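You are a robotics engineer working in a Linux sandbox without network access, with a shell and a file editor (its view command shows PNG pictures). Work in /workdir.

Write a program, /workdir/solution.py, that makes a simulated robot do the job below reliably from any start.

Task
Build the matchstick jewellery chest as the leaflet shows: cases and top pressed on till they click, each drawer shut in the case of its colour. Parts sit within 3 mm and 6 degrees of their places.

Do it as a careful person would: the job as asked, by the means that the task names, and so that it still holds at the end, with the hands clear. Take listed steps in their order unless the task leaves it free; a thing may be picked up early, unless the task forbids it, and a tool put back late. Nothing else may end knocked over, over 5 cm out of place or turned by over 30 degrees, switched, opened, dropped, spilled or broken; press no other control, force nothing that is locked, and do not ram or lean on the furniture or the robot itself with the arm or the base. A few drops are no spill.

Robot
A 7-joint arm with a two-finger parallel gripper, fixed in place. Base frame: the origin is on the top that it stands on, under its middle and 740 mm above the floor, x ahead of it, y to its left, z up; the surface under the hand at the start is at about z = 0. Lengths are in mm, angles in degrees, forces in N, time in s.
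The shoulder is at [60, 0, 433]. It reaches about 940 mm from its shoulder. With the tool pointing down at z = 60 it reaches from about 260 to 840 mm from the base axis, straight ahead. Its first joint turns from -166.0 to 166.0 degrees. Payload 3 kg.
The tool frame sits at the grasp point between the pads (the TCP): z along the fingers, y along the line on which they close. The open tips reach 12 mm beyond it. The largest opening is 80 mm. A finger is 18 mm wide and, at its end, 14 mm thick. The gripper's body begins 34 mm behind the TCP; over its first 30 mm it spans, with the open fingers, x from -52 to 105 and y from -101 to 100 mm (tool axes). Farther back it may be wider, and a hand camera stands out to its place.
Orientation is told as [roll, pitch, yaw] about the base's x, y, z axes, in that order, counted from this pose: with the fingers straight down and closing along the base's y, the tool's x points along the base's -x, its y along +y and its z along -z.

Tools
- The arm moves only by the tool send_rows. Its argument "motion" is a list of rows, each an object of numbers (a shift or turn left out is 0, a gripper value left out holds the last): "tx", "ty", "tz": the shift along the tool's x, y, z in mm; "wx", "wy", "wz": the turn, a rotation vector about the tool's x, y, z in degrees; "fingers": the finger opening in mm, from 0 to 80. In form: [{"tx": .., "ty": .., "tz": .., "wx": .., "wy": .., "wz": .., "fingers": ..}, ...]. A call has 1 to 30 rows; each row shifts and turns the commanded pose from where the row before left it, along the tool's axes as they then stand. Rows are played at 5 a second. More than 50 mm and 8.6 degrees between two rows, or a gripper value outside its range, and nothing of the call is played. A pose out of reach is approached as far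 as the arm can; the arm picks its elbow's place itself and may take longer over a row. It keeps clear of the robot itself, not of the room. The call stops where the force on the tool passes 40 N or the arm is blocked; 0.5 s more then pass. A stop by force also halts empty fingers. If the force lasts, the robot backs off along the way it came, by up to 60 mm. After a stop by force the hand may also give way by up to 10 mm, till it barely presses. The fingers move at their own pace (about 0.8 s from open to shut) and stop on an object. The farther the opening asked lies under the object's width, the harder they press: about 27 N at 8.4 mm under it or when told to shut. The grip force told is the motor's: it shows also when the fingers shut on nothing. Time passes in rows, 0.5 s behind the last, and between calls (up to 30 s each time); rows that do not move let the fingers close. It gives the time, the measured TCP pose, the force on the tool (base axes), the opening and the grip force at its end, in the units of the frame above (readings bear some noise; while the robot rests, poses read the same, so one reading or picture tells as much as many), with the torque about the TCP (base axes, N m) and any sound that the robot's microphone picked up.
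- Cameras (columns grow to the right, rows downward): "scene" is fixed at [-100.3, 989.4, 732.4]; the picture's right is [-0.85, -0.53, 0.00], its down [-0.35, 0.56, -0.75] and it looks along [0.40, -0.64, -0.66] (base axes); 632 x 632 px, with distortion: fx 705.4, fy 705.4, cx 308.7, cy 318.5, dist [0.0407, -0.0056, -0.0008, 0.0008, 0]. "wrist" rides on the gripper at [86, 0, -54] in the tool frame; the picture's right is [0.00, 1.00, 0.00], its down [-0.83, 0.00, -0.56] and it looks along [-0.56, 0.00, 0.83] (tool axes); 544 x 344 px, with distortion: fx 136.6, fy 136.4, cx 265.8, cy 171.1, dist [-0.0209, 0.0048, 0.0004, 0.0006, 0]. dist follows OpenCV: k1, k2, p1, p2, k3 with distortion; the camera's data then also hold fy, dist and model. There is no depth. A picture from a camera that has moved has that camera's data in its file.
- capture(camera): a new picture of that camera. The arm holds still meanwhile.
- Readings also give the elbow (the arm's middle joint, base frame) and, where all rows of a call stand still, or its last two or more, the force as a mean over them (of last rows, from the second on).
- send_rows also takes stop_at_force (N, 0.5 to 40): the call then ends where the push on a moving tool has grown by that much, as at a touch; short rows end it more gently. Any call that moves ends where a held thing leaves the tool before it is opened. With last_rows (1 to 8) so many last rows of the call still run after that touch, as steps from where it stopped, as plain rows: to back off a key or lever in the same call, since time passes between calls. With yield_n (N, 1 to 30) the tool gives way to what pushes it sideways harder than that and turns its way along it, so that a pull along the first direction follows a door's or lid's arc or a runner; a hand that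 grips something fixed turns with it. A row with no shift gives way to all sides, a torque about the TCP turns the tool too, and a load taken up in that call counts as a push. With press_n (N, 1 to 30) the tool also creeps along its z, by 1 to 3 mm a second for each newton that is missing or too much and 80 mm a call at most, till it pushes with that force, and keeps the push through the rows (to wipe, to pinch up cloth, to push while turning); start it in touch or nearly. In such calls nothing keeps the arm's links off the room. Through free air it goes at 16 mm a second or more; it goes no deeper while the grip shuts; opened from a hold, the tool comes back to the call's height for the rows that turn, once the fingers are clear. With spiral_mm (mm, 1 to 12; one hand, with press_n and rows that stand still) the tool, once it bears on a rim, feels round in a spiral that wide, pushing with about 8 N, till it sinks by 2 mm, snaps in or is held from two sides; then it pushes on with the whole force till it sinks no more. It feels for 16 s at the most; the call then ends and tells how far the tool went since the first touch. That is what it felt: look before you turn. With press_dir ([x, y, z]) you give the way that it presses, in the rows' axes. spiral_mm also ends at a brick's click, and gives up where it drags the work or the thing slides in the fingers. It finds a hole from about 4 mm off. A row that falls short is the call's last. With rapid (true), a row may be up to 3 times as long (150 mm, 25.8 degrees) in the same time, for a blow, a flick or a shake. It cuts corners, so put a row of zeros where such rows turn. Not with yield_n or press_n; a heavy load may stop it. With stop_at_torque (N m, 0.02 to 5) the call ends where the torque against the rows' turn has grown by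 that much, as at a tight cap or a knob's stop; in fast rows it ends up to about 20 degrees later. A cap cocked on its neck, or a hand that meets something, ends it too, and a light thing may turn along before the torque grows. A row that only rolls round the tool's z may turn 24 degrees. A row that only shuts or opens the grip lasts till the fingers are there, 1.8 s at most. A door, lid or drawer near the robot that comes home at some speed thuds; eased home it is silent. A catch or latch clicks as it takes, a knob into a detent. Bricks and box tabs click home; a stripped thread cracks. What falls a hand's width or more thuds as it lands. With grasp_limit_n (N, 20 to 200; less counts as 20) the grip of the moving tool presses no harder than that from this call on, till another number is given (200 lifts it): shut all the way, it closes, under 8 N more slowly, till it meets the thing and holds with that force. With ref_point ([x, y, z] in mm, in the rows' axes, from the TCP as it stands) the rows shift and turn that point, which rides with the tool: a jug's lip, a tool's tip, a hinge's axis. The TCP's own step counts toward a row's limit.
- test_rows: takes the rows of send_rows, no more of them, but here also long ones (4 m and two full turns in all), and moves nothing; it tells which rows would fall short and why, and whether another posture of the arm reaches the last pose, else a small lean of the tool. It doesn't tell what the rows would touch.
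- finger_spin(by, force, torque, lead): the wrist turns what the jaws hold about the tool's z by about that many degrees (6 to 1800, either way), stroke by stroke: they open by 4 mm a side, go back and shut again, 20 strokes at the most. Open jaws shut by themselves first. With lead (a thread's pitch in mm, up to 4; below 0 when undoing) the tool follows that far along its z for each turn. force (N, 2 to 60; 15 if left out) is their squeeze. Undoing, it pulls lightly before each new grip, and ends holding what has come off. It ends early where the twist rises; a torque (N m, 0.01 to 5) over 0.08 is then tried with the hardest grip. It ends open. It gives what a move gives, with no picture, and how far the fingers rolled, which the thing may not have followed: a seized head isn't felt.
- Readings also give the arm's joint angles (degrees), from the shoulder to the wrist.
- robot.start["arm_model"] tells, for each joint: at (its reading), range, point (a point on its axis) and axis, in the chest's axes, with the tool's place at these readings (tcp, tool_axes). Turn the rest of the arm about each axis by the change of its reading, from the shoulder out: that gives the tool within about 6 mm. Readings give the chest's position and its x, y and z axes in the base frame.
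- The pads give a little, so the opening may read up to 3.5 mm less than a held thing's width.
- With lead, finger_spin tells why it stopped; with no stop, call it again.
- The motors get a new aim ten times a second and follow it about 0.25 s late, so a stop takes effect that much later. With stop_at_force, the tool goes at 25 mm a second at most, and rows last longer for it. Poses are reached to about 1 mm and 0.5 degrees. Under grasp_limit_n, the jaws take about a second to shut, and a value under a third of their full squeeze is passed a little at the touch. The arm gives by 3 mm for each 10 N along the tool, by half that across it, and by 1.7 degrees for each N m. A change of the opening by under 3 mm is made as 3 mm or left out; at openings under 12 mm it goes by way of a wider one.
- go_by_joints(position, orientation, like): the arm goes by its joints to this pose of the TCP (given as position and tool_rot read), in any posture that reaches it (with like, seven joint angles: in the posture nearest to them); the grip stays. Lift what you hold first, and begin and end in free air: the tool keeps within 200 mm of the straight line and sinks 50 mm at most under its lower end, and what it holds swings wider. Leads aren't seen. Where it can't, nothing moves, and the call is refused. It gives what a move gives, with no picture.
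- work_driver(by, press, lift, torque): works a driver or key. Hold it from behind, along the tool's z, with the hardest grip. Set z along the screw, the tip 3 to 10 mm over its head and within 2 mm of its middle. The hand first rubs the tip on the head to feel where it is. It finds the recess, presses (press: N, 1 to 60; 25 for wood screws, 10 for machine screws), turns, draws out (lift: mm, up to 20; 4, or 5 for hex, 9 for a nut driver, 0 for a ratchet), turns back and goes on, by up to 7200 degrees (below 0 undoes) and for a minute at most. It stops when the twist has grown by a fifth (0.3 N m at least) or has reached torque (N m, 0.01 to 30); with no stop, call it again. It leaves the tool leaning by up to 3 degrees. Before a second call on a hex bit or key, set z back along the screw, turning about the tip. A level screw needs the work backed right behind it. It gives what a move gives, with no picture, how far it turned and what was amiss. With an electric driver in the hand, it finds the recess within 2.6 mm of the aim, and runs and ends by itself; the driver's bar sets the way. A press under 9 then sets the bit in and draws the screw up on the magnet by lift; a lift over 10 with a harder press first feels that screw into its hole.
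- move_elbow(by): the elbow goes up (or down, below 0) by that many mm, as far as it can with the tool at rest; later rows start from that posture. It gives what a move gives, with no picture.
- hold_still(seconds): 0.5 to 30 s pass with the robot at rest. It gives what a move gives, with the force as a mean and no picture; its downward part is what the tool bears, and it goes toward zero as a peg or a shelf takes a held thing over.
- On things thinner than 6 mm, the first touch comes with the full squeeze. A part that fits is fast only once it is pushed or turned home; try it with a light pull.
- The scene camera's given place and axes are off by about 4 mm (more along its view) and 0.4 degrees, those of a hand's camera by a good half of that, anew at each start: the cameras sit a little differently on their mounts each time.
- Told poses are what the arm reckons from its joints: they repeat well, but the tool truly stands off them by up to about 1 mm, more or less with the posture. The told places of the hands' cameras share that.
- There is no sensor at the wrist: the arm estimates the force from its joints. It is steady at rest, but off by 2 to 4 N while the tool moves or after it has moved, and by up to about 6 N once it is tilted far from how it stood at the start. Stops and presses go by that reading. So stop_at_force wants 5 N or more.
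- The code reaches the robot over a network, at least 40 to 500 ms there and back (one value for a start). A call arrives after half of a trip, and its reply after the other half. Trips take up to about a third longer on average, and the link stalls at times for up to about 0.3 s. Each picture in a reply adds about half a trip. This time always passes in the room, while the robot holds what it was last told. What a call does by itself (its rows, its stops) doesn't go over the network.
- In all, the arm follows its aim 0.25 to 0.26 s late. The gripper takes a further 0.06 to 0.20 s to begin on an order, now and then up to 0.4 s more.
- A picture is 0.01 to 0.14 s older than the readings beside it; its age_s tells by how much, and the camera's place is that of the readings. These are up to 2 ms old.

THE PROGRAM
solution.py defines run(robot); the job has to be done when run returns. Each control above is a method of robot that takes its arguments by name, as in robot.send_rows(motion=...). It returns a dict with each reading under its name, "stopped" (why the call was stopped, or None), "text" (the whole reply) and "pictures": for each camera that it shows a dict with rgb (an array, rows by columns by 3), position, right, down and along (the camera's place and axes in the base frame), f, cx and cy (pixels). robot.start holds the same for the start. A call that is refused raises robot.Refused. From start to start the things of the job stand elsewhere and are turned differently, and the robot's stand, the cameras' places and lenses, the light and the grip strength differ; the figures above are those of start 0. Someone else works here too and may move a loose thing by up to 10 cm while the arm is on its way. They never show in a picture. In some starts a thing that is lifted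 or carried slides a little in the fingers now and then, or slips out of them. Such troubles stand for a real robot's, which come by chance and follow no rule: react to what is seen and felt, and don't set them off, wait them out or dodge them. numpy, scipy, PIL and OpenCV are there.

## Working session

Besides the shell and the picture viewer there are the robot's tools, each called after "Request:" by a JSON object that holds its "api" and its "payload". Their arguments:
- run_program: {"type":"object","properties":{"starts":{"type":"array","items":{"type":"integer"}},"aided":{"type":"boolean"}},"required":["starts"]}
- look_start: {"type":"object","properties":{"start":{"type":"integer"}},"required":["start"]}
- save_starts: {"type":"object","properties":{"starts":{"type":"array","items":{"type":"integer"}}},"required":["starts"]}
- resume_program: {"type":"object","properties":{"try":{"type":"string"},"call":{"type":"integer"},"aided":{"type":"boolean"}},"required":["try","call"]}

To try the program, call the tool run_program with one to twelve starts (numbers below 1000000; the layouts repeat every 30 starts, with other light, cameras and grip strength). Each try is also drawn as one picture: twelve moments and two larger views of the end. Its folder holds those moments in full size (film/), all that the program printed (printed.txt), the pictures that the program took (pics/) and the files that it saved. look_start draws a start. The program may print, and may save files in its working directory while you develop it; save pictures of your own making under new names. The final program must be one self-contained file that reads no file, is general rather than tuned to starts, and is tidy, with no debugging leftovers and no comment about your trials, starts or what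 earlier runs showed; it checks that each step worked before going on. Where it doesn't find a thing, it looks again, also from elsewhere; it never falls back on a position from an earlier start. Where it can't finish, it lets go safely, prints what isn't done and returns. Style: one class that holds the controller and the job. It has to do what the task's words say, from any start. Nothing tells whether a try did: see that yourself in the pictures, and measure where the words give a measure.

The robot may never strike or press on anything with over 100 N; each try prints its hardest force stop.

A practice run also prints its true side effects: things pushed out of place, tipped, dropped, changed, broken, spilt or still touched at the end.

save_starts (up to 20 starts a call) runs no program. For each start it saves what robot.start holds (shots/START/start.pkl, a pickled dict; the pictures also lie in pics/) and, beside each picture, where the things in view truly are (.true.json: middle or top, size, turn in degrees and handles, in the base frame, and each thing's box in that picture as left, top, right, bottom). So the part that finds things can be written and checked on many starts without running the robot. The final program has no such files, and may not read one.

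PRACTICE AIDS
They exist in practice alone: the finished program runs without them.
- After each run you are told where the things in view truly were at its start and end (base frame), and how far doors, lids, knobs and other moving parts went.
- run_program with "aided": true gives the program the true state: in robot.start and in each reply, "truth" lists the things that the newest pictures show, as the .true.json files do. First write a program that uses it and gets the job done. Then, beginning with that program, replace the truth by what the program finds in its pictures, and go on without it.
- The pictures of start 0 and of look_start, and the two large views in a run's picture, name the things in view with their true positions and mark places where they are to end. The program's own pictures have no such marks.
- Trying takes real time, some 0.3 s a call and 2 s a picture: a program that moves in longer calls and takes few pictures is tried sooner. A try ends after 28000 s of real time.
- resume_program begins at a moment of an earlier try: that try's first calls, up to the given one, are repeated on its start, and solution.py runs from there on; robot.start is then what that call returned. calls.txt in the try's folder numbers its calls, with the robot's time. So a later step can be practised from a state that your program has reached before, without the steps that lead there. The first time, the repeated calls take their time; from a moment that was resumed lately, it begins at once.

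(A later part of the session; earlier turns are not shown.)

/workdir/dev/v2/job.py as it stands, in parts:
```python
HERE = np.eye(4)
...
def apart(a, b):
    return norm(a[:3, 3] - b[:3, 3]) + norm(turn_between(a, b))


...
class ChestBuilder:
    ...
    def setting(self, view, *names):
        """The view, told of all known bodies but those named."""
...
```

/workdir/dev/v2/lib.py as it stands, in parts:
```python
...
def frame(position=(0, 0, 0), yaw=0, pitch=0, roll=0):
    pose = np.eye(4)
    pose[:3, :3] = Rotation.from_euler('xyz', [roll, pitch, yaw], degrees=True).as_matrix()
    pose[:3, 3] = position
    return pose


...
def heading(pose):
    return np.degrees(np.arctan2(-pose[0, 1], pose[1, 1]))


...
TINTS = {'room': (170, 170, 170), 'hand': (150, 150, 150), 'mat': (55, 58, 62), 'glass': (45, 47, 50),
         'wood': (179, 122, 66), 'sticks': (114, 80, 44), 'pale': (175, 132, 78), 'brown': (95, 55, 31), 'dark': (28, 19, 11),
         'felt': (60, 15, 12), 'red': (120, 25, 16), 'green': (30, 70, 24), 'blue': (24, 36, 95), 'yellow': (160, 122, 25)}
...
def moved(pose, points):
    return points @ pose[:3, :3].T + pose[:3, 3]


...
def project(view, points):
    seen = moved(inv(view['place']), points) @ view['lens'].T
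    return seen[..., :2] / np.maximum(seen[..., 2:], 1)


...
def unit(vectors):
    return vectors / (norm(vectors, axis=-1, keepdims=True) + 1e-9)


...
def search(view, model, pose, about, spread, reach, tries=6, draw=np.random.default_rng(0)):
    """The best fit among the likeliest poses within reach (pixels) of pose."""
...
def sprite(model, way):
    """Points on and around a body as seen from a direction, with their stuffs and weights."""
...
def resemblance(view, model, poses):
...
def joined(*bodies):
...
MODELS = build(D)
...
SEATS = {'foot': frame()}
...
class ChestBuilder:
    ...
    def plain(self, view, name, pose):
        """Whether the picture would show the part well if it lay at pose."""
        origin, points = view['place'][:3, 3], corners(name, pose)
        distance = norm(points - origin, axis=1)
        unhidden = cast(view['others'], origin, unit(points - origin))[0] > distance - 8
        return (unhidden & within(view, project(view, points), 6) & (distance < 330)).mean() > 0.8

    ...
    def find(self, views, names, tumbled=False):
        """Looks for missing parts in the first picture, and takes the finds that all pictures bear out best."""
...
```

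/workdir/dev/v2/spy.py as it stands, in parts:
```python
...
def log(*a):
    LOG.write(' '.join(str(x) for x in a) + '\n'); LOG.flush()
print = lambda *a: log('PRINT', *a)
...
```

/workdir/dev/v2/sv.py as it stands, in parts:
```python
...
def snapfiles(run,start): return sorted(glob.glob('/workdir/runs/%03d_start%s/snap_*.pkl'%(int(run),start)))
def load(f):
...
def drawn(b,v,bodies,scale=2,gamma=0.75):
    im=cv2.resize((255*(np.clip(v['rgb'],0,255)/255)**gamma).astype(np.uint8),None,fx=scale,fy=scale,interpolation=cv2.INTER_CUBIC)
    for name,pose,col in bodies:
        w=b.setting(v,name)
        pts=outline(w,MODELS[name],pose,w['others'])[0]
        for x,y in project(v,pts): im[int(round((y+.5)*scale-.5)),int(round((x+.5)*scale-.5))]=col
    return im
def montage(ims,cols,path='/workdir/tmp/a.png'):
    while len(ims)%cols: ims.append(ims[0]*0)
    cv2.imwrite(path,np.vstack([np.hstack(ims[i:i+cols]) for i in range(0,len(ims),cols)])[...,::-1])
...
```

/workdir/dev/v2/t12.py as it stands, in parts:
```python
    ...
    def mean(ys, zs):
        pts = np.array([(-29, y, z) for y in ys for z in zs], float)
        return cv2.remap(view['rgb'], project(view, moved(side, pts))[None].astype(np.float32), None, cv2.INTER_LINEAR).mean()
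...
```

```bash
cd /workdir/dev/v2 && cat models.py dims.json spy.py make.py sv.py mkres.py dry.py; cat ../lg.sh; ls /workdir/runs | tail -5; du -sh /workdir/runs; df -h /workdir
```

```text
from vis import *
D = dict(
 c_x=29., c_y=29., c_px=29., c_pf=29., c_py=29., c_pz0=27.3, c_pz1=30., c_t=24., c_tz=34., c_oy=24., c_oz0=7., c_oz1=27.2,
 d_y=23., d_b=26., d_f=-23., d_iy=20.3, d_ib=23.3, d_if=-20.3, d_z=19., d_fl=3., d_hf=-26.3, d_hz0=15.5, d_hz1=19., d_ff=-26., d_kr=5.7, d_kx0=30.5, d_kx1=39.5, d_kz=9.5,
 t_x=29., t_y=42., t_hx=29.2, t_hy=42.2, t_hz0=10.8, t_hz1=13.9, t_px=26., t_py=39., t_pz=14., t_s0=16., t_s1=23., t_sy=29., t_gx=-12., t_gy=27., t_gr=2.5, t_gz=25.,
 f_x=45., f_y=52., f_hx=45.2, f_hy=52.2, f_hz0=10.8, f_hz1=13.9, f_px=42., f_py=49., f_pz=14., f_t=24., f_tz=18.,
 k_x0=46.5, k_x1=56.5, k_xl=28., k_y0=53.5, k_y1=63.5, k_yl=26., k_z=10.,
 m_x=3., m_bz=65., m_y=28., m_hz0=62.5, m_hz1=66., m_gy=21., m_gz0=17., m_gz1=52., h_x=9., h_y=36., h_z=10.,
 o_r=8.5, o_z0=11., o_r1=8.5, o_r2=2.7, o_z1=35.,
 b_0=-120., b_1=180., b_y=340.)
def build(D):
    class d: pass
    d.__dict__; [setattr(d, k, v) for k, v in D.items()]
    M = {}
    for c in COLOURS:
        M[c + ' case'] = shape(block('sticks', d.c_x, d.c_y, (0, d.c_pz0)), block('dark', (-d.c_x - .02, -20), d.c_oy, (d.c_oz0, d.c_pz0)),
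                               block(c, d.c_x, d.c_y, (d.c_pz0, d.c_pz1)), block('wood', d.c_t, d.c_t, (d.c_pz1, d.c_tz)))
        M[c + ' drawer'] = shape(block('pale', (d.d_if, d.d_ib), d.d_iy, (0, 2)), block('felt', (d.d_if, d.d_ib), d.d_iy, (2, d.d_fl)),
                                 *(block('pale', (d.d_f, d.d_b), (s * d.d_iy, s * d.d_y), (0, d.d_z)) for s in (-1, 1)),
                                 block('pale', (d.d_ib, d.d_b), d.d_iy, (0, d.d_z)), block('pale', (d.d_f, d.d_if), d.d_iy, (0, d.d_z)),
                                 block('sticks', (d.d_hf, d.d_f), d.d_y, (0, d.d_hz1 - 3)), block(c, (d.d_hf, d.d_f), d.d_y, (d.d_hz1 - 3, d.d_hz1)),
                                 turned(c, (d.d_kr, d.d_kr), (d.d_kx0, d.d_kx1), frame((0, 0, d.d_kz), pitch=-90), 12))
    M['top'] = shape(block('sticks', d.t_x, d.t_y, (0, d.t_hz0)), block('red', d.t_x, d.t_y, (d.t_hz0, d.t_hz1)), block('brown', d.t_px, d.t_py, (10, d.t_hz1 + .02)),
                     block('dark', (d.t_s0, d.t_s1), d.t_sy, (10, d.t_hz1 + .04)),
                     *(turned('wood', (d.t_gr, d.t_gr), (10, d.t_gz), frame((d.t_gx, s * d.t_gy, 0)), 8) for s in (-1, 1)))
    M['foot'] = shape(block('sticks', d.f_x, d.f_y, (0, d.f_hz0)), block('red', d.f_x, d.f_y, (d.f_hz0, d.f_hz1)), block('brown', d.f_px, d.f_py, (10, d.f_hz1 + .02)),
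                      block('wood', d.f_t, d.f_t, (10, d.f_tz)))
    M['cleats'] = shape(*(block('wood', (s * d.k_x0, s * d.k_x1), d.k_xl, (0, d.k_z)) for s in (-1, 1)),
                        *(block('wood', d.k_yl, (s * d.k_y0, s * d.k_y1), (0, d.k_z)) for s in (-1, 1)))
    M['mirror'] = shape(block('wood', (0, d.m_x), d.m_y, (0, d.m_bz)), block('wood', (-d.m_x, 0), d.m_y, (0, d.m_hz0)), block('red', (-d.m_x, -0.5), d.m_y, (d.m_hz0, d.m_hz1)),
                        block('glass', (-d.m_x - .02, 0), d.m_gy, (d.m_gz0, d.m_gz1)))
    M['holder'] = shape(block('wood', d.h_x, d.h_y, (0, d.h_z)))
    M['left cone'] = M['right cone'] = shape(turned('wood', (d.o_r, d.o_r), (0, d.o_z0)), turned('wood', (d.o_r, d.o_r2), (d.o_z0, d.o_z1)))
    M['board'] = shape(block('mat', (d.b_0, d.b_1), d.b_y, (-.02, 0)), block('sticks', (d.b_0, d.b_1), d.b_y, (-19, -.02)))
    M['nest'] = joined((M['cleats'], np.eye(4)), (M['foot'], np.eye(4)))
    M['bench'] = joined((M['nest'], np.eye(4)), (M['board'], np.eye(4)))
    return M
def hand(opening):
    S = [block('hand', (-60, 19), 104, (-100, -33))]
    for s in (-1, 1):
        def ring(y0, y1, z):
            y0, y1 = sorted((s * (opening / 2 + y0), s * (opening / 2 + y1)))
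            return np.array([(-9.5, y0, z), (9.5, y0, z), (9.5, y1, z), (-9.5, y1, z)], float)
        S += [prism('hand', ring(0, 15, -4), ring(0, 15, 12.5)), prism('hand', ring(14, 27, -18), ring(6, 15, -4)),
              prism('hand', ring(10, 27, -34), ring(10, 27, -18))]
    return shape(*S)
{"c_x": 28.768420007677822, "c_y": 28.996386769986575, "c_px": 28.823452033563665, "c_pf": 28.856195718794215, "c_py": 28.906948959500923, "c_pz0": 26.697659362477594, "c_pz1": 29.892527005467073, "c_t": 23.53601221295963, "c_tz": 32.781132696365106, "c_oy": 23.74985570211109, "c_oz0": 7.651575034458233, "c_oz1": 27.130831420685368, "d_y": 23.284593343230203, "d_b": 26.783571139732516, "d_f": -23.997013348047314, "d_iy": 21.084770111646726, "d_ib": 23.632625908840478, "d_if": -21.67010401427547, "d_z": 18.66224061503234, "d_fl": 4.04510113495007, "d_hf": -26.607276115870054, "d_hz0": 17.184618205484334, "d_hz1": 18.50000000767042, "d_ff": -26.181212348633437, "d_kr": 5.656729292188192, "d_kx0": 31.055890714648957, "d_kx1": 39.29624287116139, "d_kz": 9.930197257531134, "t_x": 28.78572198441844, "t_y": 41.90791182468594, "t_hx": 28.7515304134927, "t_hy": 41.64151823781638, "t_hz0": 10.139902973611923, "t_hz1": 14.58483709582617, "t_px": 26.08728059764142, "t_py": 39.78129515400101, "t_pz": 14.0, "t_s0": 16.597444731260367, "t_s1": 23.041825757190118, "t_sy": 28.592391904979355, "t_gx": -11.146045587690312, "t_gy": 27.07513247770441, "t_gr": 2.578642043612285, "t_gz": 24.272105360888435, "f_x": 44.76172064878713, "f_y": 52.054961293511745, "f_hx": 45.331755817908856, "f_hy": 51.811592859272274, "f_hz0": 9.99999987781181, "f_hz1": 13.381627689100823, "f_px": 42.31324322373702, "f_py": 49.59233512014664, "f_pz": 14.0, "f_t": 23.59610459298979, "f_tz": 16.450144422796456, "k_x0": 45.47819597878642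, "k_x1": 56.89342088978125, "k_xl": 30.6907767307, "k_y0": 52.2293739743626, "k_y1": 64.0897438431383, "k_yl": 26.934595893934365, "k_z": 8.935095889675932, "m_x": 2.99999998382376, "m_bz": 61.30080114390736, "m_y": 27.79548643270483, "m_hz0": 62.23173260040896, "m_hz1": 64.95439775855452, "m_gy": 21.853527204159963, "m_gz0": 20.391838225643742, "m_gz1": 51.933923032450764, "h_x": 9.484806635513337, "h_y": 33.210083566820195, "h_z": 8.951365932520721, "o_r": 8.73528176618402, "o_z0": 10.136232596909522, "o_r1": 8.72612032437606, "o_r2": 2.5310757948432103, "o_z1": 33.606586262458194, "b_0": -119.34515361568641, "b_1": 179.12296669102602, "b_y": 339.1446254781707, "s_case": 29.98965927690163, "s_0": 14.21107403228668, "m_hx": -0.5, "s_dx": -2.5, "s_dz": 7.2, "s_mx": 19.8, "s_mz": 7.6}

import pickle, traceback, time
LOG = open('log.txt', 'w')
np.set_printoptions(suppress=True, precision=1, linewidth=200)
def log(*a):
    LOG.write(' '.join(str(x) for x in a) + '\n'); LOG.flush()
print = lambda *a: log('PRINT', *a)
KNOWN = ('time_s','position','tool_rot','ft_force','torque','opening','gripper_force','joint angles','elbow','joints allow','chest','mean force')
def extra(r): return [l for l in r['text'].split('\n') if not l.startswith(KNOWN)]
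TRUE = {'foot': 'chest foot', 'top': 'chest top', 'mirror': 'little mirror', 'left cone': 'ring cone', 'right cone': 'ring cone'}
for c in COLOURS:
    TRUE[c + ' case'] = c + ' drawer case'; TRUE[c + ' drawer'] = c + ' little drawer'
def vec(T): return np.r_[T[:3, 3], turn_between(np.eye(4), T)]
class Spy:
    Refused = property(lambda s: s.r.Refused)
    def __init__(s, robot): s.r = robot; s.start = robot.start; s.n = 0; s.truth = robot.start.get('truth', []); s.t = 0; s.shot = None
    def __getattr__(s, k):
        f = getattr(s.r, k)
        def g(**kw):
            r = f(**kw); s.n += 1; s.t = r.get('time_s', s.t)
            if r.get('truth') is not None: s.truth = r['truth']
            e = extra(r)
            if k == 'capture': s.shot = r['pictures'][kw['camera']]
            elif k == 'test_rows':
                if 'fall short' in r['text']: log('  #%d test' % s.n, r['text'][:150].replace('\n', ' '))
            elif e and k != 'hold_still' and not (k == 'move_elbow' and 'out of reach' in e[0]) and e != ['heard: snap']: log('  #%d %.0fs' % (s.n, s.t), k, r['position'], r['ft_force'], r['opening'], e)
            return r
        return g
_search = search
FITS = []; DRIFT = []
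def search(*a, **k):
    f = _search(*a, **k); FITS.append(f); return f
class Logged(ChestBuilder):
    nsnap = 0
    def state(self): return {k: (dict(v) if isinstance(v, dict) else list(v) if isinstance(v, list) else v) for k, v in self.__dict__.items() if k not in ('robot', 'random')}
    def picture(self):
        import inspect
        p0 = self.pose; v = super().picture(); DRIFT.append(norm((p0 - self.pose)[:3, 3])); st = [f.function for f in inspect.stack()[1:7]]
        tag = next((f for f in st if f in ('calibrate', 'look_down_on', 'take', 'put_down', 'see_placed', 'line_up', 'bring', 'feed', 'slide_in')), st[0])
        c = dict(self.robot.shot); c['png'] = cv2.imencode('.png', c.pop('rgb'))[1].tobytes()
        pickle.dump(dict(self.state(), cam=c, truth=self.robot.truth, tag=tag, call=self.robot.n), open('snap_%03d_wrist_%s.pkl' % (self.nsnap, tag), 'wb')); self.nsnap += 1
        return v
    def err(self, name, pose):
        ts = [t for t in self.robot.truth if t['name'] == TRUE[name]]
        if not ts: return ''
        c = moved(pose, np.array(BOUNDS[kind(name)]).mean(1)); t = min(ts, key=lambda t: norm(c - t['centre']))
        d = (c - t['centre']) @ self.board[:3, :3]; a = 0 if kind(name) == 'cone' else (heading(pose) - t['yaw'] - 90 + 180) % 360 - 180
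        bad = norm(d) > 2.6 or abs(a) > 2.5 or abs(tilt(pose) - t['tilt']) > 2.5
        return ('BAD' if bad else 'err') + ' %s a%.0f t%.0f/%d' % (d, a, tilt(pose), t['tilt'])
    def calibrate(self):
        r = super().calibrate(); log('mount', self.mount[:3, 3].round(2).tolist(), 'board', self.board[:3, 3], '%.2f' % heading(self.board), self.err('foot', self.foot)); return r
    def find(self, views, names, tumbled=False):
        t = time.process_time(); before = list(self.lost); super().find(views, names, tumbled); t = time.process_time() - t
        for name in before:
            if name in self.loose:
                e = self.err(name, self.loose[name])
                if len(before) < 3 or e.startswith('BAD'): log('  FOUND', self.nsnap - 1, name, vec(inv(self.board) @ self.loose[name]), e, '%.0fs' % t)
        if set(names) & set(self.lost) and len(self.lost) < 4 and self.built[1:]: log('  missing', self.nsnap - 1, list(self.lost), '%.0fs' % t)
    def locate(self, views, name, pose):
        r = super().locate(views, name, pose); self.last_best = (r[0], FITS[-1]['support']); return r
    def survey(self, view):
        import inspect
        before = set(self.loose); super().survey(view); f = inspect.stack()[1]
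        if f.function == 'take':
            n = f.frame.f_locals['name']; log(' hover', self.nsnap - 1, n, '%.2f/%.2f' % self.last_best, n in self.loose and self.err(n, self.loose[n]))
        for n in before - set(self.loose): log('  GONE', self.nsnap - 1, n, self.err(n, self.lost[n]))
    def see_held(self, view):
        FITS.clear(); old = self.in_hand; r = super().see_held(view); about = frame(self.pose[:3, 3], heading(self.pose))
        d = vec(inv(about) @ self.pose @ self.in_hand @ inv(old) @ inv(self.pose) @ about)
        log('  held' if r else '  SLID', self.nsnap - 1, d[[0, 1, 2, 4]], ' '.join('%.1f/%.2f' % (f['score'], f['support']) for f in FITS), self.err(self.held, self.pose @ self.in_hand)); return r
    def see_chest(self, view):
        FITS.clear(); old = self.foot; r = super().see_chest(view)
        log('  LEANS %.1f' % tilt(r) if r is not self.foot else '  chest', self.nsnap - 1, vec(inv(self.board) @ r)[[0, 1, 2, 5]], ' '.join('%.1f/%.2f' % (f['score'], f['support']) for f in FITS), self.err('foot', r) if r is not self.foot else ''); return r
    def feed(self, name, offset):
        f0 = self.force; r = super().feed(name, offset); log('  fed' if r else '  JAM', offset, vec(inv(self.foot @ SEATS[name]) @ self.pose @ self.in_hand)[:3], (self.force - f0) @ self.foot[:3, :3]); return r
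    def see_placed(self, name):
        r = super().see_placed(name); log('PLACED', name, self.nsnap - 1, r is not None and vec(r), self.err(name, self.foot @ SEATS[name]), '#%d t%.0f' % (self.robot.n, self.robot.t)); return r
    def push_down(self, force, free):
        super().push_down(force, free); r = self.clicked
        if self.held: log('  pushed', r, vec(inv(self.foot @ SEATS[self.held]) @ self.pose @ self.in_hand)[:3], '%.0fN' % (self.force[2] - free))
        else: log('  PRESSED', r, '%.0fN' % (self.force[2] - free))
        return r
    def take(self, name, *choice):
        log('take', name, choice[1][:3, 3], np.array(self.angles(choice[0] @ choice[1])) - (heading(self.board), 0, 0, 0), '#%d t%.0f' % (self.robot.n, self.robot.t)); return super().take(name, *choice)
    def travel(self, goal):
        t = time.process_time(); r = super().travel(goal); t = time.process_time() - t
        if t > 4 or abs(self.joints[2]) > 40 or not r: log('  travel', r, '%.1fs' % t, vec(inv(self.board) @ goal)[:3], self.joints.round())
        return r
def run(robot):
    try: Logged(Spy(robot)).build(); log('END cpu %.0f drift %.2f %.2f' % (time.process_time(), np.median(DRIFT or [0]), max(DRIFT or [0])))
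    except Exception: log(traceback.format_exc())
import json,sys,re
geo=open('geo.py').read(); vis=open('vis.py').read().split('\n',2)[2]; mod=open('models.py').read().split('\n',1)[1]
D=json.load(open('dims.json'))
out=geo+vis+'\n\n'+mod+'D.update(%r)\nMODELS = build(D)\n'%{k:round(v,2) for k,v in D.items()}+open('job.py').read()
open('lib.py','w').write(out)
open('/workdir/solution.py','w').write(out+''.join(open(f).read() for f in sys.argv[1:]))
"""sv.py RUN START ks [cols scale overlay crop]: montage of snaps with the state's outlines"""
import sys,glob,pickle,cv2,numpy as np
from lib import *
def snapfiles(run,start): return sorted(glob.glob('/workdir/runs/%03d_start%s/snap_*.pkl'%(int(run),start)))
def load(f):
    s=pickle.load(open(f,'rb')); c=s['cam']; c['rgb']=cv2.imdecode(np.frombuffer(c['png'],np.uint8),1)
    b=ChestBuilder.__new__(ChestBuilder); b.__dict__.update({k:v for k,v in s.items() if k not in('cam','truth','tag','call')}); b.random=np.random.default_rng(0)
    class R:
        def capture(self,camera): return {'pictures':{'wrist':c}}
        def hold_still(self,seconds): return None
    if norm(b.mount[:3,3])<20:
        b.mount=b.mount@inv(b.pose)@develop(c)['place']
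    b.note=lambda r: r
    b.robot=R(); return b,b.picture(),s
def drawn(b,v,bodies,scale=2,gamma=0.75):
    im=cv2.resize((255*(np.clip(v['rgb'],0,255)/255)**gamma).astype(np.uint8),None,fx=scale,fy=scale,interpolation=cv2.INTER_CUBIC)
    for name,pose,col in bodies:
        w=b.setting(v,name)
        pts=outline(w,MODELS[name],pose,w['others'])[0]
        for x,y in project(v,pts): im[int(round((y+.5)*scale-.5)),int(round((x+.5)*scale-.5))]=col
    return im
def montage(ims,cols,path='/workdir/tmp/a.png'):
    while len(ims)%cols: ims.append(ims[0]*0)
    cv2.imwrite(path,np.vstack([np.hstack(ims[i:i+cols]) for i in range(0,len(ims),cols)])[...,::-1])
if __name__=='__main__':
    fs=snapfiles(*sys.argv[1:3]); a=sys.argv+[None]*5; ims=[]; sc=float(a[5] or 1)
    for k in eval(sys.argv[3]):
        b,v,s=load(fs[k]); bodies=[]
        if a[6]=='1':
            bodies=[(n,p,(0,255,255)) for n,p in b.places().items()]+([(b.held,b.pose@b.in_hand,(255,0,255))] if b.held else [])
        im=drawn(b,v,bodies,sc)
        if a[7]: x0,y0,x1,y1=(int(t*sc) for t in eval(a[7])); im=im[y0:y1,x0:x1].copy()
        cv2.putText(im,'%d %s'%(k,s['tag']),(4,14),0,.5,(255,255,0),1); ims.append(im)
    montage(ims,int(a[4] or 2))
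"""mkres.py RUN START K : writes res_state.py with the builder's state at snap K"""
import sys,glob,pickle,base64,zlib
f=sorted(glob.glob('/workdir/runs/%03d_start%s/snap_*.pkl'%(int(sys.argv[1]),sys.argv[2])))[int(sys.argv[3])]
s=pickle.load(open(f,'rb')); call=s.pop('call')
for k in ('cam','truth','tag','nsnap'): s.pop(k,None)
open('res_state.py','w').write('''
import base64, zlib
STATE = %r
def resumed(robot):
    b = Logged.__new__(Logged); b.__dict__.update(pickle.loads(zlib.decompress(base64.b64decode(STATE))))
    b.robot = Spy(robot); b.random = np.random.default_rng(0); b.robot.n = %d
    return b
'''%(base64.b64encode(zlib.compress(pickle.dumps(s))),call))
print(f,'call',call)
"""Kinematic dry runs: dry.py MODE N [kinds]   MODE: std | moved | upright | tumbled"""
import sys,time,pickle,collections,traceback
from lib import *
np.set_printoptions(suppress=True,precision=0,linewidth=200)
LAY={'A':(0,(287,425),0),'B':(2,(287,475),0),'C':(15,(287,375),0),'D':(10,(237,425),0),'E':(1,(503,168),-45),'F':(9,(475,-187),-90)}
STD={'red case':(-50,280),'green case':(80,160),'blue case':(-50,160),'yellow case':(80,280),'red drawer':(47,-245),'green drawer':(-53,-145),'blue drawer':(-53,-245),'yellow drawer':(47,-145),'top':(138,-160),'mirror':(142,0),'left cone':(138,-250),'right cone':(138,-305)}
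import glob
def start(n): return pickle.load(open(glob.glob('/workdir/shots/%d/start.pkl'%n)[0],'rb'))
STARTS={k:start(v[0]) for k,v in LAY.items()}
class R:
    Refused=KeyError
    def __init__(s,st): s.start=st; s.b=None
    def test_rows(s,motion):
        q,p=s.b.joints,s.b.aim
        for row in motion:
            n=p@twist(np.array([row[k] for k in ('tx','ty','tz','wx','wy','wz')]))
            for w in blend(p,n,(.25,.5,.75,1)): q=step(q,w)
            p=n
            if short(q,p): s.b.notes.append('t'); return {'text':'fall short'}
        return {'text':''}
    def hold_still(s,seconds): return s.reply()
    def reply(s):
        b=s.b; t=Rotation.from_matrix((b.pose@DOWN)[:3,:3]).as_euler('xyz',degrees=True)
        return {'tool_rot':t,'position':b.pose[:3,3],'ft_force':(0,0,0),'opening':b.opening,'joint angles':b.joints,'text':'','stopped':None}
    def move_elbow(s,by):
        b=s.b
        for sg in (1,-1):
            prev=None
            for _ in range(60):
                q0=b.joints; n=np.linalg.svd(jac(q0,b.pose)[0])[2][-1]; n=n*sg*np.sign(n[0]) if prev is None else n*np.sign(n@prev); prev=n
                q=step(q0+3*n,b.pose)
                if fk(q)[2][3,2]<fk(q0)[2][3,2]+0.02 or (q<=LO).any() or (q>=HI).any(): break
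                b.joints=q
        return s.reply()
AM=STARTS['A']['arm_model']; LO,HI=np.array(AM['range']).T
def fk(q):
    link,ax,pt=frame((0,0,433.2)),[],[]
    for a,p,d in zip(np.array(AM['axis']),np.array(AM['point']),q-np.array(AM['at'])):
        t=cv2.Rodrigues(np.radians(d)*a)[0]; link=link@np.r_[np.c_[t,p-t@p],[(0,0,0,1)]]; ax.append(link[:3,:3]@a); pt.append(moved(link,p))
    return link@np.r_[np.r_[AM['tool_axes'],[AM['tcp']]].T,[(0,0,0,1)]],np.array(ax),np.array(pt)
def jac(q,pose):
    here,ax,pt=fk(q)
    return np.c_[np.radians(np.cross(ax,here[:3,3]-pt)),ax].T,np.r_[(pose-here)[:3,3],here[:3,:3]@turn_between(here,pose)]
def step(q,pose):
    for _ in range(3):
        J,e=jac(q,pose); d=np.linalg.pinv(J)@e; out=(q+d<LO)|(q+d>HI)
        if out.any():
            fix=np.where(out,np.clip(q+d,LO,HI)-q,0); d=fix+np.linalg.pinv(J*~out,1e-3)@(e-J@fix)
        q=np.clip(q+d*min(1,20/np.abs(d).max()),LO,HI)
    return q
def short(q,pose): return np.abs(jac(q,pose)[1]).max()>2
class Dry(ChestBuilder):
    def __init__(s,lay):
        r=R(STARTS[lay]); super().__init__(r); r.b=s; _,xy,yaw=LAY[lay]
        s.board=s.foot=frame((*xy,27),yaw); s.holder=s.board@frame((142,0,0)); s.world={n:s.board@frame((*p,0)) for n,p in STD.items()}; s.notes=[]; s.rows=0; s.takes=0
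    def play(s,rows,**o):
        lo,hi=np.array(s.robot.start['arm_model']['range']).T
        for row in rows:
            s.rows+=1
            if 'fingers' in row:
                s.opening=row['fingers'] or (s.target or 0)
            elif row:
                s.pose=s.pose@twist(np.array([row[k] for k in ('tx','ty','tz','wx','wy','wz')])); s.joints=step(s.joints,s.pose)
                if short(s.joints,s.pose): s.notes.append('LIMIT %s'%s.joints); s.aim=s.pose; raise RuntimeError('limit')
    target=None
    def picture(s): return {'x':1}
    def setting(s,v,*n): return v
    def locate(s,views,name,pose): return 1,pose
    def survey(s,v): pass
    def find(s,views,names,tumbled=False):
        for n in list(names):
            if n in s.lost: s.loose[n]=s.lost.pop(n)
    def see_held(s,v): return True
    def see_chest(s,v): return s.foot
    def see_placed(s,n): return np.eye(4)
    def push_down(s,f,free): s.nudge((0,0,-DEPTHS[kind(s.held)]-1.5)) if f==7 else 0; s.clicked=kind(s.held) in CLICKING
    def take(s,name,*a):
        s.target=width(name,a[1]); s.takes+=1
        if s.takes>(25 if len(s.world_names)>1 else 7): raise OSError('loop')
        try: return super().take(name,*a)
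        finally: s.target=None
    def travel(s,goal):
        r=super().travel(goal)
        if abs(s.joints[4])-s.joints[5]>85: s.notes.append('awk%s'%s.joints[4:6])
        if not r: s.notes.append('noway%s%s'%(moved(inv(s.board),goal[:3,3]),np.array(s.angles(goal))[:2]))
        return r
def scenario(mode,k,kinds):
    g=np.random.default_rng(k); lay='AAABCDDEF'[k%9] if mode!='std' else 'ABCDEF'[k%6]; b=Dry(lay); b.random=g; names=list(SEATS)[1:]
    if mode=='std': b.loose=dict(b.world); return b,names,lay
    name=g.choice([n for n in names if kind(n) in kinds]); i=names.index(name); b.built+=names[:i]; b.loose={n:b.world[n] for n in names[i+1:]}
    for _ in range(1000):
        tl=(0,0)
        if mode=='moved':
            a=g.uniform(0,7); p=np.array(STD[name])+g.uniform(50,100)*np.array([np.cos(a),np.sin(a)]); yaw=g.uniform(-6,6)
        else:
            p=np.array(STD[name])*g.uniform(0,1)+g.normal(0,45,2); yaw=g.normal(0,25) if mode=='upright' else g.uniform(0,360)
            if mode=='tumbled': T=TUMBLES[kind(name)]; tl=T[g.integers(len(T))]
        pose=b.board@frame((*p,0),yaw)@resting(name,*tl)
        if -100<p[0]<160 and abs(p[1])<320 and room_for(name,pose,b.obstacles(name)[2:])>(10 if mode=='moved' else 1): break
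    else: return None,None,None
    b.loose[name]=pose; b.opening=60
    b.travel(b.board@(tool((-79,0,130),180,60) if kind(name)=='drawer' else tool((0,0,260 if i>8 else 190),0,0))); b.notes=[]; b.rows=0
    return b,[name],'%s %s at %s yaw %.0f tilt %s room %.0f'%(lay,name,p,yaw,tl,room_for(name,pose,b.obstacles(name)[2:]))
if __name__=='__main__':
    mode=sys.argv[1]; ks=eval(sys.argv[2]); ks=range(ks) if isinstance(ks,int) else ks; kinds=sys.argv[3].split(',') if len(sys.argv)>3 else list(WIDTHS); tot=collections.Counter(); T=[]
    import lib; 
    for k in ks:
        b,names,txt=scenario(mode,k,kinds)
        if b is None: continue
        b.world_names=names; lib.print=lambda t: b.notes.append(t[17:]); t=time.time()
        try:
            for n in names: b.fit_part(n)
            ok=True
        except (RuntimeError,OSError) as e: ok=False; b.notes.append(str(e))
        tot[kind(names[0]),ok]+=1; T.append(time.time()-t); tot['takes',b.takes]+=1
        if not ok or mode=='std' or any(n not in 'st' for n in b.notes): print(k,'ok' if ok else 'FAIL',txt,'takes',b.takes,'rows',b.rows,'%.0fs'%T[-1],str(dict(collections.Counter(b.notes)))[:170],flush=True)
    print(sorted(tot.items()),'time med %.1f max %.1f'%(np.median(T),max(T)))
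#!/bin/bash
for d in /workdir/runs/$1_${2:-*}; do echo == $(basename $d); grep -v -E "^  (held|chest|fed|pushed True)|^ hover.* (err|BAD \[[-0-9. ]*\] a-?[01] t0/0)|^take|^PLACED.*(err|BAD)|^  FOUND [0-9] |^mount|test would|^  pushed False \[[-0-9. ]* -?[012]\.[0-9]? *\] " $d/log.txt | cut -c1-150 | head -${3:-30}; done
034_start207
034_start208
034_start209
034_start210
034_start211
2.2G	/workdir/runs
Filesystem      Size  Used Avail Use% Mounted on
/dev/vda        252G  3.9G   78G   5% /
```

```bash
cd /workdir/dev/v2 && sed -n 528,562p job.py; cat tb.py th.py tl.py; ../lg.sh 034 start210 20; ../lg.sh 034 start203 20;  ../lg.sh 034 start208 20
```

```text
    def see_placed(self, name):
        """Where a part that was put on the chest lies, counted from its seat, or None if it is not seen there."""
        view = self.picture()
        seat = self.see_chest(view) @ SEATS[name]
        view, model = self.setting(view, name), MODELS[name]
        if kind(name) == 'drawer':
            model = shape(model['solids'][-1])
            knob = max((seat @ frame((x, 0, 0)) for x in range(-30, 2)), key=lambda pose: vividness(view, model, pose))
            fit = refine([view], model, knob, seat, (1.5, 0.5, 0.3, 0, 0, 0), knob)
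        else:
            fit = search(view, model, seat, seat, (1.5, 1.5, 1, 0, 0, 0) if kind(name) == 'cone' else (1, 1, 2, 1, 1, 1), 12, 4)
        if fit['support'] < 0.15 or resemblance(view, model, fit['pose'][None])[0] < 0.3:
            return None
        return inv(seat) @ fit['pose']

    # ---- taking and putting down

    def hover(self, name, pose, grasp):
        lowest = fingertips(grasp, span(name, inv(pose) @ grasp))
        return shifted(grasp, (0, 0, corners(name, pose)[:, 2].max() + 9 - lowest))

    def fits_at(self, name, pose, grip):
        grasp = pose @ grip
        if grasp[2, 2] > -0.2:
            return -1
        return self.comfort(blend(grasp, self.hover(name, pose, grasp), (0, 0.33, 0.67, 1)), span(name, grip), name)

    def fits_seat(self, name, grip):
        seat = self.foot @ SEATS[name]
        if kind(name) == 'drawer':
            return self.comfort([seat @ frame((x, 0, 0)) @ grip for x in (-24, -50, -75)], span(name, grip), name)
        return self.comfort([shifted(seat @ grip, (0, 0, z)) for z in (0, 25)], span(name, grip), name)

    def grips(self, name, pose, table=GRIPS):
        """Ways to hold the part where it lies, as (cost, pose, grip), with the grip in the part's frame."""
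import sys,pickle,json,time,os
import lib
from lib import *
F=[]; _s=lib.search
def s2(v,m,*a,**k):
    f=_s(v,m,*a,**k)
    if m is MODELS['bench']: F.append(f)
    return f
lib.search=s2
def one(st):
    s=pickle.load(open('/workdir/shots/%s/start.pkl'%st,'rb')); tr=[]
    for k in (st,int(st)%30):
      for c in ('scene','wrist'): tr+=json.load(open('/workdir/shots/%s/pics/000_%s.true.json'%(k,c)))['things']
    f=[t for t in tr if t['name']=='chest foot']
    true=frame((*f[0]['centre'][:2],27),f[0]['yaw']+90) if f else np.eye(4)
    line=str(st)
    for cam in ('scene','wrist'):
        F.clear(); view = among(develop(s['pictures'][cam]), [])
        places = np.mgrid[-900:900:10, -900:900:10, BOARD_TOP:BOARD_TOP + 1].reshape(3, -1).T
        b=spot_board(view,places[norm(places, axis=1) < 900],0)
        if b is None: line+=' | none'; continue
        best=max(F,key=score); wrong=[f['support'] for f in F if apart(f['pose'],best['pose'])>60]
        line+=' | %.2f e%.0f a%.1f (next %.2f)'%(best['support'],norm((b-true)[:3,3]),norm(turn_between(b,true)),max(wrong or [0]))
    return line
if __name__=='__main__':
    from multiprocessing import Pool
    sts=sys.argv[1:] or sorted(os.listdir('/workdir/shots'),key=int)
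    for l in Pool(2).imap(one,sts): print(l,flush=True)
import sys,re
from sv import *
def one(a):
    run,st=a; fs=snapfiles(run,st); out=[]; rng=np.random.default_rng(1)
    hov=re.findall(r'hover (\d+) (\w+(?: (?:case|drawer|cone))?) ',open('/workdir/runs/%03d_start%s/log.txt'%(run,st)).read())
    for k,name in hov[:19 if st!=11 else 6]:
        b,v,s=load(fs[int(k)]); pose=b.loose[name]; near=b.setting(v,name); model=MODELS[name]
        def ev(pose):
            level=frame(moved(pose,model['middle']),heading(pose))
            f=search(near,model,pose,level,(3,3,.3,0,0,0 if kind(name)=='cone' else 5),7,2)
            return resemblance(near,model,pose[None])[0],resemblance(near,model,f['pose'][None])[0],f['support'],apart(f['pose'],pose)
        t=ev(pose)
        del b.loose[name]; near=b.setting(v,name); b.loose[name]=pose
        gone=[]
        while len(gone)<4:
            a=rng.uniform(0,6.28); p=shifted(pose,rng.uniform(45,100)*np.array([np.cos(a),np.sin(a),0]))
            q=(inv(b.board)@p)[:2,3]
            if room_for(name,p,b.boxes(name))>0 and -100<q[0]<160 and abs(q[1])<320: gone.append(ev(p))
        g=np.max(gone,0)
        out.append((kind(name),st,k,*t,*g[:3]))
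    return out
if __name__=='__main__':
    from multiprocessing import Pool
    R=sum(Pool(2).map(one,[(27,6),(28,2),(28,11),(28,10),(28,1),(28,9)]),[])
    for kd in ('case','top','drawer','mirror','cone'):
        r=[x for x in R if x[0]==kd]
        if not r: continue
        A=np.array([x[3:] for x in r]); print(kd,len(r),'there min',np.sort(A[:,:3],0)[:3].T.round(2).tolist(),'moved max',np.sort(A[:,3])[-3:].round(1),'gone max',A[:,4:].max(0).round(2))
    for x in R:
        if x[0] in('top','mirror'): print(x[:3],np.round(x[3:],2))
import sys,re
from sv import *
def one(a):
    run,st=a; out=[]
    for k,f in enumerate(snapfiles(run,st)[9:60]):
        b,v,s=load(f)
        if s['tag'] not in('take','put_down','look_down_on'): continue
        for name,pose in b.loose.items():
            near=b.setting(v,name)
            if b.plain(near,name,pose): out.append((round(resemblance(near,MODELS[name],pose[None])[0],2),name,st,k+9))
    return out
if __name__=='__main__':
    from multiprocessing import Pool
    R=sorted(sum(Pool(2).map(one,[(27,6),(28,2),(28,10),(28,1),(28,9),(28,11)]),[])); print(len(R),[(float(r[0]),*r[1:]) for r in R[:30]])
== 034_start210
PRINT Trying again, as no way to take the red case.
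PRINT Trying again, as no way to take the red case.
PRINT Trying again, as no way to take the red case.
PRINT Trying again, as no way to take the red case.
PRINT Trying again, as no way to take the red case.
PRINT Stopped, as the red case could not be fitted. Not done: red case, green case, blue case, yellow case, top, red drawer, green drawer, blue drawer
END cpu 43 drift 0.14 0.44
== 034_start203
 hover 61 mirror 0.00/0.38 False
  FOUND 61 mirror [184.  -38.7   0.    0.    0.   77.6] BAD [ 42.  -38.9  -0.5] a78 t0/0 0s
PRINT Trying again, as no way to take the mirror.
PRINT Trying again, as no way to take the mirror.
PRINT Trying again, as no way to take the mirror.
PRINT Trying again, as no way to take the mirror.
PRINT Trying again, as no way to take the mirror.
PRINT Stopped, as the mirror could not be fitted. Not done: mirror, left cone, right cone.
END cpu 101 drift 0.10 0.28
== 034_start208
  FOUND 10 left cone [ 137.9 -305.1    0.    -0.    -0.  -129.6] err [ 0.5  0.  -0.4] a0 t0/0 0s
  FOUND 12 right cone [ 137.7 -250.3    0.    -0.    -0.  -151.8] err [ 0.3 -0.2 -0.4] a0 t0/0 0s
  #68 116s send_rows [292.7, 496.9, 92.4] [-1.8, 0.9, 0.0] 22.5 ['stopped in row 15: the held thing left the tool; the commanded pose is now the measu
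PRINT Trying again, as the red case slipped out of the fingers.
PRINT Trying again, as the red case is not in sight.
PRINT Trying again, as the red case is not in sight.
PRINT Trying again, as the red case is not in sight.
PRINT Trying again, as the red case is not in sight.
PRINT Stopped, as the red case could not be fitted. Not done: red case, green case, blue case, yellow case, top, red drawer, green drawer, blue drawer
END cpu 56 drift 0.10 0.52
```

```bash
cd /workdir/dev/v2 && export OMP_NUM_THREADS=1 && cat > ts.py <<'EOF'
"""ts.py RUN START: replay take_stock offline, printing all rated candidates"""
import sys,glob,re
from sv import *
import lib
np.set_printoptions(suppress=True,precision=2,linewidth=200)
STD={'red case':(-50,280),'green case':(80,160),'blue case':(-50,160),'yellow case':(80,280),'red drawer':(47,-245),'green drawer':(-53,-145),'blue drawer':(-53,-245),'yellow drawer':(47,-145),'top':(138,-160),'mirror':(142,0),'left cone':(138,-250),'right cone':(138,-305)}
def stock(run,st):
    fs=snapfiles(run,st); L=[load(f) for f in fs[:8]]
    cal=[x for x in L if x[2]['tag']=='calibrate']; look=[x for x in L if x[2]['tag']=='look_down_on'][:2]
    b=look[0][0]; b.loose={}; b.lost=dict.fromkeys(list(SEATS)[1:],b.board); b.holder=None
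    views=[{**x[1],'place':x[1]['hand']@b.mount} for x in (cal+look)][::-1]
    return b,views
if __name__=='__main__':
    b,views=stock(*sys.argv[1:3])
    loc=b.locate
    def locate(vs,name,pose):
        r=loc(vs,name,pose)
        p=(inv(b.board)@r[1])[:2,3]
        if r[0] or name=='mirror': print('   ',name,p.round(),'%.2f'%r[0],[round(float(resemblance(v,MODELS[name],r[1][None])[0]),2) for v in vs if b.plain(v,name,r[1])])
        return r
    b.locate=locate
    for names in (list(SEATS)[1:-2], list(SEATS)[-2:]):
        for first in range(len(views)):
            print('view',first); b.find(views[first:] + views[:first], names)
    for n,p in b.loose.items(): print(n,(inv(b.board)@p)[:2,3].round(),STD[n])
EOF
python make.py spy.py; python ts.py 34 210
```

```text
view 0
    red case [-50. 280.] 1.29 [0.77]
    yellow case [ 80. 280.] 1.14 [0.79]
    mirror [-54. 274.] 0.89 [0.68]
    mirror [-43. 288.] 0.00 [0.59]
    mirror [-54. 274.] 0.88 [0.68]
    mirror [-39. 245.] 0.96 [0.68]
    mirror [-54. 274.] 0.89 [0.68]
view 1
    top [ 138. -161.] 1.16 [0.77, 0.8]
    top [ 138. -161.] 0.97 [0.71, 0.69]
    red drawer [  47. -245.] 1.39 [0.77, 0.87]
    red drawer [  47. -245.] 1.39 [0.77, 0.86]
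    green drawer [ -52. -145.] 1.31 [0.77, 0.8, 0.82, 0.77]
    green drawer [ -53. -145.] 1.22 [0.76, 0.78, 0.82, 0.75]
    blue drawer [ -52. -245.] 1.20 [0.74, 0.66]
    blue drawer [ -52. -245.] 1.20 [0.74, 0.66]
    blue drawer [ -52. -245.] 1.19 [0.74, 0.66]
    yellow drawer [  48. -145.] 1.27 [0.76, 0.85, 0.84, 0.72]
    yellow drawer [  48. -145.] 1.27 [0.76, 0.85, 0.84, 0.72]
view 2
    green case [ 81. 160.] 1.18 [0.73, 0.8, 0.84]
    green case [ 81. 160.] 1.18 [0.73, 0.8, 0.84]
    blue case [-50. 160.] 1.13 [0.65, 0.82, 0.71]
    blue case [-50. 160.] 1.13 [0.65, 0.82, 0.71]
view 3
view 4
view 5
view 6
view 0
view 1
    left cone [ 138. -305.] 1.39 [0.91]
    left cone [ 138. -305.] 1.38 [0.91]
    left cone [ 138. -305.] 1.38 [0.9]
    left cone [ 138. -305.] 1.38 [0.9]
    right cone [ 138. -305.] 1.39 [0.91]
    right cone [ 138. -305.] 1.38 [0.9]
    right cone [ 138. -305.] 1.37 [0.9]
    right cone [ 138. -305.] 1.34 [0.9]
view 2
    right cone [139.  25.] 0.98 [0.82, 0.76, 0.83, 0.81, 0.65]
    right cone [139.  25.] 0.99 [0.82, 0.78, 0.83, 0.81, 0.66]
    right cone [141.  25.] 1.01 [0.79, 0.72, 0.83, 0.79, 0.64]
view 3
view 4
view 5
view 6
red case [-50. 280.] (-50, 280)
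yellow case [ 80. 280.] (80, 280)
mirror [-39. 245.] (142, 0)
red drawer [  47. -245.] (47, -245)
green drawer [ -52. -145.] (-53, -145)
yellow drawer [  48. -145.] (47, -145)
blue drawer [ -52. -245.] (-53, -245)
top [ 138. -161.] (138, -160)
green case [ 81. 160.] (80, 160)
blue case [-50. 160.] (-50, 160)
left cone [ 138. -305.] (138, -250)
right cone [141.  25.] (138, -305)
```

```bash
cd /workdir/runs && ls | sed 's/_.*//' | uniq -c | tail -12 | tr '\n' ' '; echo; grep -l "slipped" */log.txt | tr '\n' ' '; echo; ls -d 0{27,28,29,30,31,32,33,34}_* | wc -l; grep -h -E "GONE" 0{28,29,30,31,32,33,34}*/log.txt | awk '{print $3,$4}' | sort | uniq -c; grep -h "hover.* mirror" 0{29,30,31,32,33,34}*/log.txt | awk '{print $4}' | tr '\n' ' '; echo;  grep -h "hover.* top" 0{29,30,31,32,33,34}*/log.txt | awk '{print $4}' | tr '\n' ' '
```

```text
      1 021       1 022       1 023       6 024       1 025       1 026       1 027       6 028       6 031       1 032       1 033      12 034 
031_start7/log.txt 034_start208/log.txt 
27
1.11/0.53 0.00/0.31 0.00/0.32 1.12/0.54 1.04/0.48 0.98/0.43 1.09/0.50 1.02/0.46 0.00/0.38 1.02/0.46 0.00/0.45 0.00/0.44 0.00/0.42 1.03/0.47 0.00/0.41 0.99/0.44 1.02/0.42 0.00/0.37 0.00/0.35 
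1.30/0.50 0.00/0.16 0.00/0.18 1.36/0.59 1.16/0.40 1.21/0.46 0.00/0.22 0.00/0.22 1.29/0.46 1.36/0.54 1.28/0.45 1.16/0.35 1.24/0.46 1.25/0.45 1.29/0.44 1.23/0.42 1.17/0.38 1.20/0.41 ls: cannot access '029_*': No such file or directory
ls: cannot access '030_*': No such file or directory
grep: 029*/log.txt: No such file or directory
grep: 030*/log.txt: No such file or directory
grep: 029*/log.txt: No such file or directory
grep: 030*/log.txt: No such file or directory
grep: 029*/log.txt: No such file or directory
grep: 030*/log.txt: No such file or directory
```

```bash
cd /workdir/dev/v2 && export OMP_NUM_THREADS=1 && cat > th2.py <<'EOF'
import sys,re,glob
from sv import *
np.set_printoptions(suppress=True,precision=2,linewidth=200)
STAND=joined((MODELS['mirror'],HERE),(MODELS['holder'],HERE))
def one(d):
    run,st=re.findall(r'(\d+)_start(\d+)',d)[0]; fs=snapfiles(run,st); out=[]
    for k,name in re.findall(r'hover (\d+) (mirror|top) ',open(d+'/log.txt').read())[:3]:
        b,v,s=load(fs[int(k)]); pose=b.loose[name]; r=[]
        for model,skip in ((MODELS[name],()),)+(((MODELS[name],('holder',)),(STAND,('holder',))) if name=='mirror' else ()):
            near=b.setting(v,name,*skip); level=frame(moved(pose,model['middle']),heading(pose))
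            f=search(near,model,pose,level,(3,3,.3,0,0,5),7,2)
            r+=[resemblance(near,model,f['pose'][None])[0],f['support'],apart(f['pose'],pose)]
        out.append((name,run,st,k,np.array(r),int(v['rgb'].mean())))
    return out
if __name__=='__main__':
    from multiprocessing import Pool
    R=sum(Pool(2).map(one,sorted(glob.glob('/workdir/runs/03[1-4]_*')+glob.glob('/workdir/runs/028_*'))),[])
    for x in sorted(R,key=lambda x:x[0]): print(*x)
EOF
python th2.py
```

```text
mirror 028 1 59 [0.59 0.51 1.1  0.62 0.46 1.09 0.69 0.54 0.91] 129
mirror 028 10 68 [0.56 0.4  1.21 0.61 0.36 1.14 0.67 0.4  1.03] 92
mirror 028 2 58 [0.57 0.46 1.41 0.59 0.41 1.37 0.67 0.49 1.09] 82
mirror 028 9 62 [0.55 0.47 2.06 0.59 0.46 2.07 0.69 0.5  1.86] 111
mirror 031 1 59 [0.58 0.53 0.04 0.61 0.48 0.11 0.68 0.55 0.21] 130
mirror 031 11 65 [0.53 0.31 2.28 0.53 0.27 2.02 0.63 0.31 2.16] 75
mirror 031 15 61 [0.58 0.54 0.59 0.61 0.49 0.59 0.71 0.57 0.56] 80
mirror 031 36 61 [0.56 0.48 0.97 0.58 0.48 0.92 0.68 0.51 1.06] 94
mirror 034 200 61 [0.56 0.43 0.57 0.57 0.41 0.55 0.62 0.45 0.47] 98
mirror 034 201 62 [0.58 0.51 1.13 0.62 0.49 1.08 0.69 0.54 0.73] 106
mirror 034 202 61 [0.56 0.46 2.12 0.59 0.44 2.12 0.7  0.49 1.31] 76
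mirror 034 203 61 [0.54 0.38 0.72 0.57 0.34 0.87 0.64 0.4  0.71] 88
mirror 034 204 61 [0.56 0.46 1.05 0.59 0.41 1.03 0.68 0.49 1.15] 80
mirror 034 205 61 [0.53 0.44 1.14 0.55 0.4  1.01 0.64 0.47 0.84] 98
mirror 034 205 65 [0.54 0.43 1.28 0.57 0.36 0.94 0.65 0.46 1.29] 109
mirror 034 206 59 [0.55 0.42 1.37 0.57 0.38 1.39 0.66 0.44 1.6 ] 107
mirror 034 206 62 [0.56 0.47 0.28 0.59 0.42 0.26 0.67 0.48 0.32] 101
mirror 034 207 61 [0.54 0.41 0.69 0.59 0.37 1.24 0.66 0.45 0.54] 107
mirror 034 207 64 [0.55 0.44 1.11 0.58 0.38 0.91 0.66 0.45 0.96] 102
mirror 034 209 61 [0.61 0.42 0.47 0.65 0.37 0.56 0.69 0.41 0.39] 85
mirror 034 211 61 [0.5  0.37 0.17 0.52 0.32 0.44 0.62 0.4  0.23] 116
mirror 034 211 66 [0.5  0.35 0.53 0.52 0.31 0.63 0.6  0.39 0.37] 110
top 028 1 25 [0.79 0.5  0.99] 129
top 028 10 25 [0.71 0.37 1.52] 73
top 028 11 26 [0.55 0.18 1.76] 55
top 028 11 28 [0.58 0.17 1.16] 53
top 028 11 30 [0.57 0.17 2.27] 51
top 028 2 24 [0.76 0.39 1.41] 74
top 028 9 26 [0.76 0.52 0.47] 125
top 031 1 25 [0.79 0.5  0.4 ] 120
top 031 11 25 [0.56 0.16 1.41] 51
top 031 11 27 [0.54 0.18 1.17] 54
top 031 15 25 [0.77 0.59 0.3 ] 135
top 031 2 26 [0.76 0.4  0.99] 81
top 031 36 25 [0.76 0.46 0.68] 96
top 031 7 25 [0.52 0.22 1.07] 53
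top 031 7 27 [0.53 0.21 0.39] 54
top 034 200 25 [0.83 0.46 0.4 ] 126
top 034 201 26 [0.81 0.55 1.85] 114
top 034 202 25 [0.84 0.44 1.45] 90
top 034 203 25 [0.81 0.35 0.86] 91
top 034 204 25 [0.78 0.46 0.81] 87
top 034 205 25 [0.81 0.45 0.56] 118
top 034 206 25 [0.84 0.45 1.16] 117
top 034 207 25 [0.81 0.42 1.15] 96
top 034 209 25 [0.79 0.38 0.73] 104
top 034 211 27 [0.79 0.42 1.9 ] 143
```

```bash
cd /workdir/dev/v2 && export OMP_NUM_THREADS=1 && cat > t20.py <<'EOF'
from sv import *
ims=[]
for run,st,k in ((31,7,25),(31,11,25),(34,203,25)):
    b,v,s=load(snapfiles(run,st)[k]); c=project(v,b.loose['top'][None,:3,3])[0].astype(int); x,y=c
    im=drawn(b,v,[],3)[max(0,3*(y-70)):,3*(x-70):3*(x+70)][:420]; ims.append(im)
    near=b.setting(v,'top'); pose=b.loose['top']
    way=tuple(np.rint(4*unit((v['place'][:3,3]-pose[:3,3]-pose[:3,:3]@MODELS['top']['middle'])@pose[:3,:3])).astype(int))
    pts,stuff,counts,w=sprite(MODELS['top'],way); px=np.rint(project(v,moved(pose,pts))).astype(int)
    l=near['likeness'][stuff,px[:,1],px[:,0]]
    print([(list(TINTS)[t],round(float(l[stuff==t].mean()),2),v['rgb'][px[:,1],px[:,0]][stuff==t].mean(0).round().astype(int).tolist(),round(float(ww),2)) for t,ww in zip(np.unique(stuff),w)])
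montage(ims,3)
EOF
python t20.py
```

```text
[('room', 0.41, [44, 36, 30], 0.18), ('wood', 0.26, [27, 13, 5], 0.05), ('sticks', 0.1, [13, 7, 3], 0.1), ('brown', 0.52, [48, 29, 18], 0.27), ('dark', 0.35, [8, 3, 1], 0.08), ('red', 0.84, [32, 12, 7], 0.31)]
[('room', 0.45, [44, 39, 37], 0.18), ('wood', 0.49, [35, 19, 9], 0.05), ('sticks', 0.18, [10, 5, 3], 0.1), ('brown', 0.54, [46, 30, 22], 0.27), ('dark', 0.29, [12, 7, 5], 0.08), ('red', 0.82, [32, 14, 11], 0.31)]
[('room', 0.61, [41, 35, 34], 0.17), ('wood', 0.85, [72, 42, 21], 0.05), ('sticks', 0.82, [64, 42, 25], 0.09), ('brown', 0.84, [59, 36, 23], 0.28), ('dark', 0.81, [13, 5, 2], 0.09), ('red', 0.87, [51, 18, 12], 0.33)]
```

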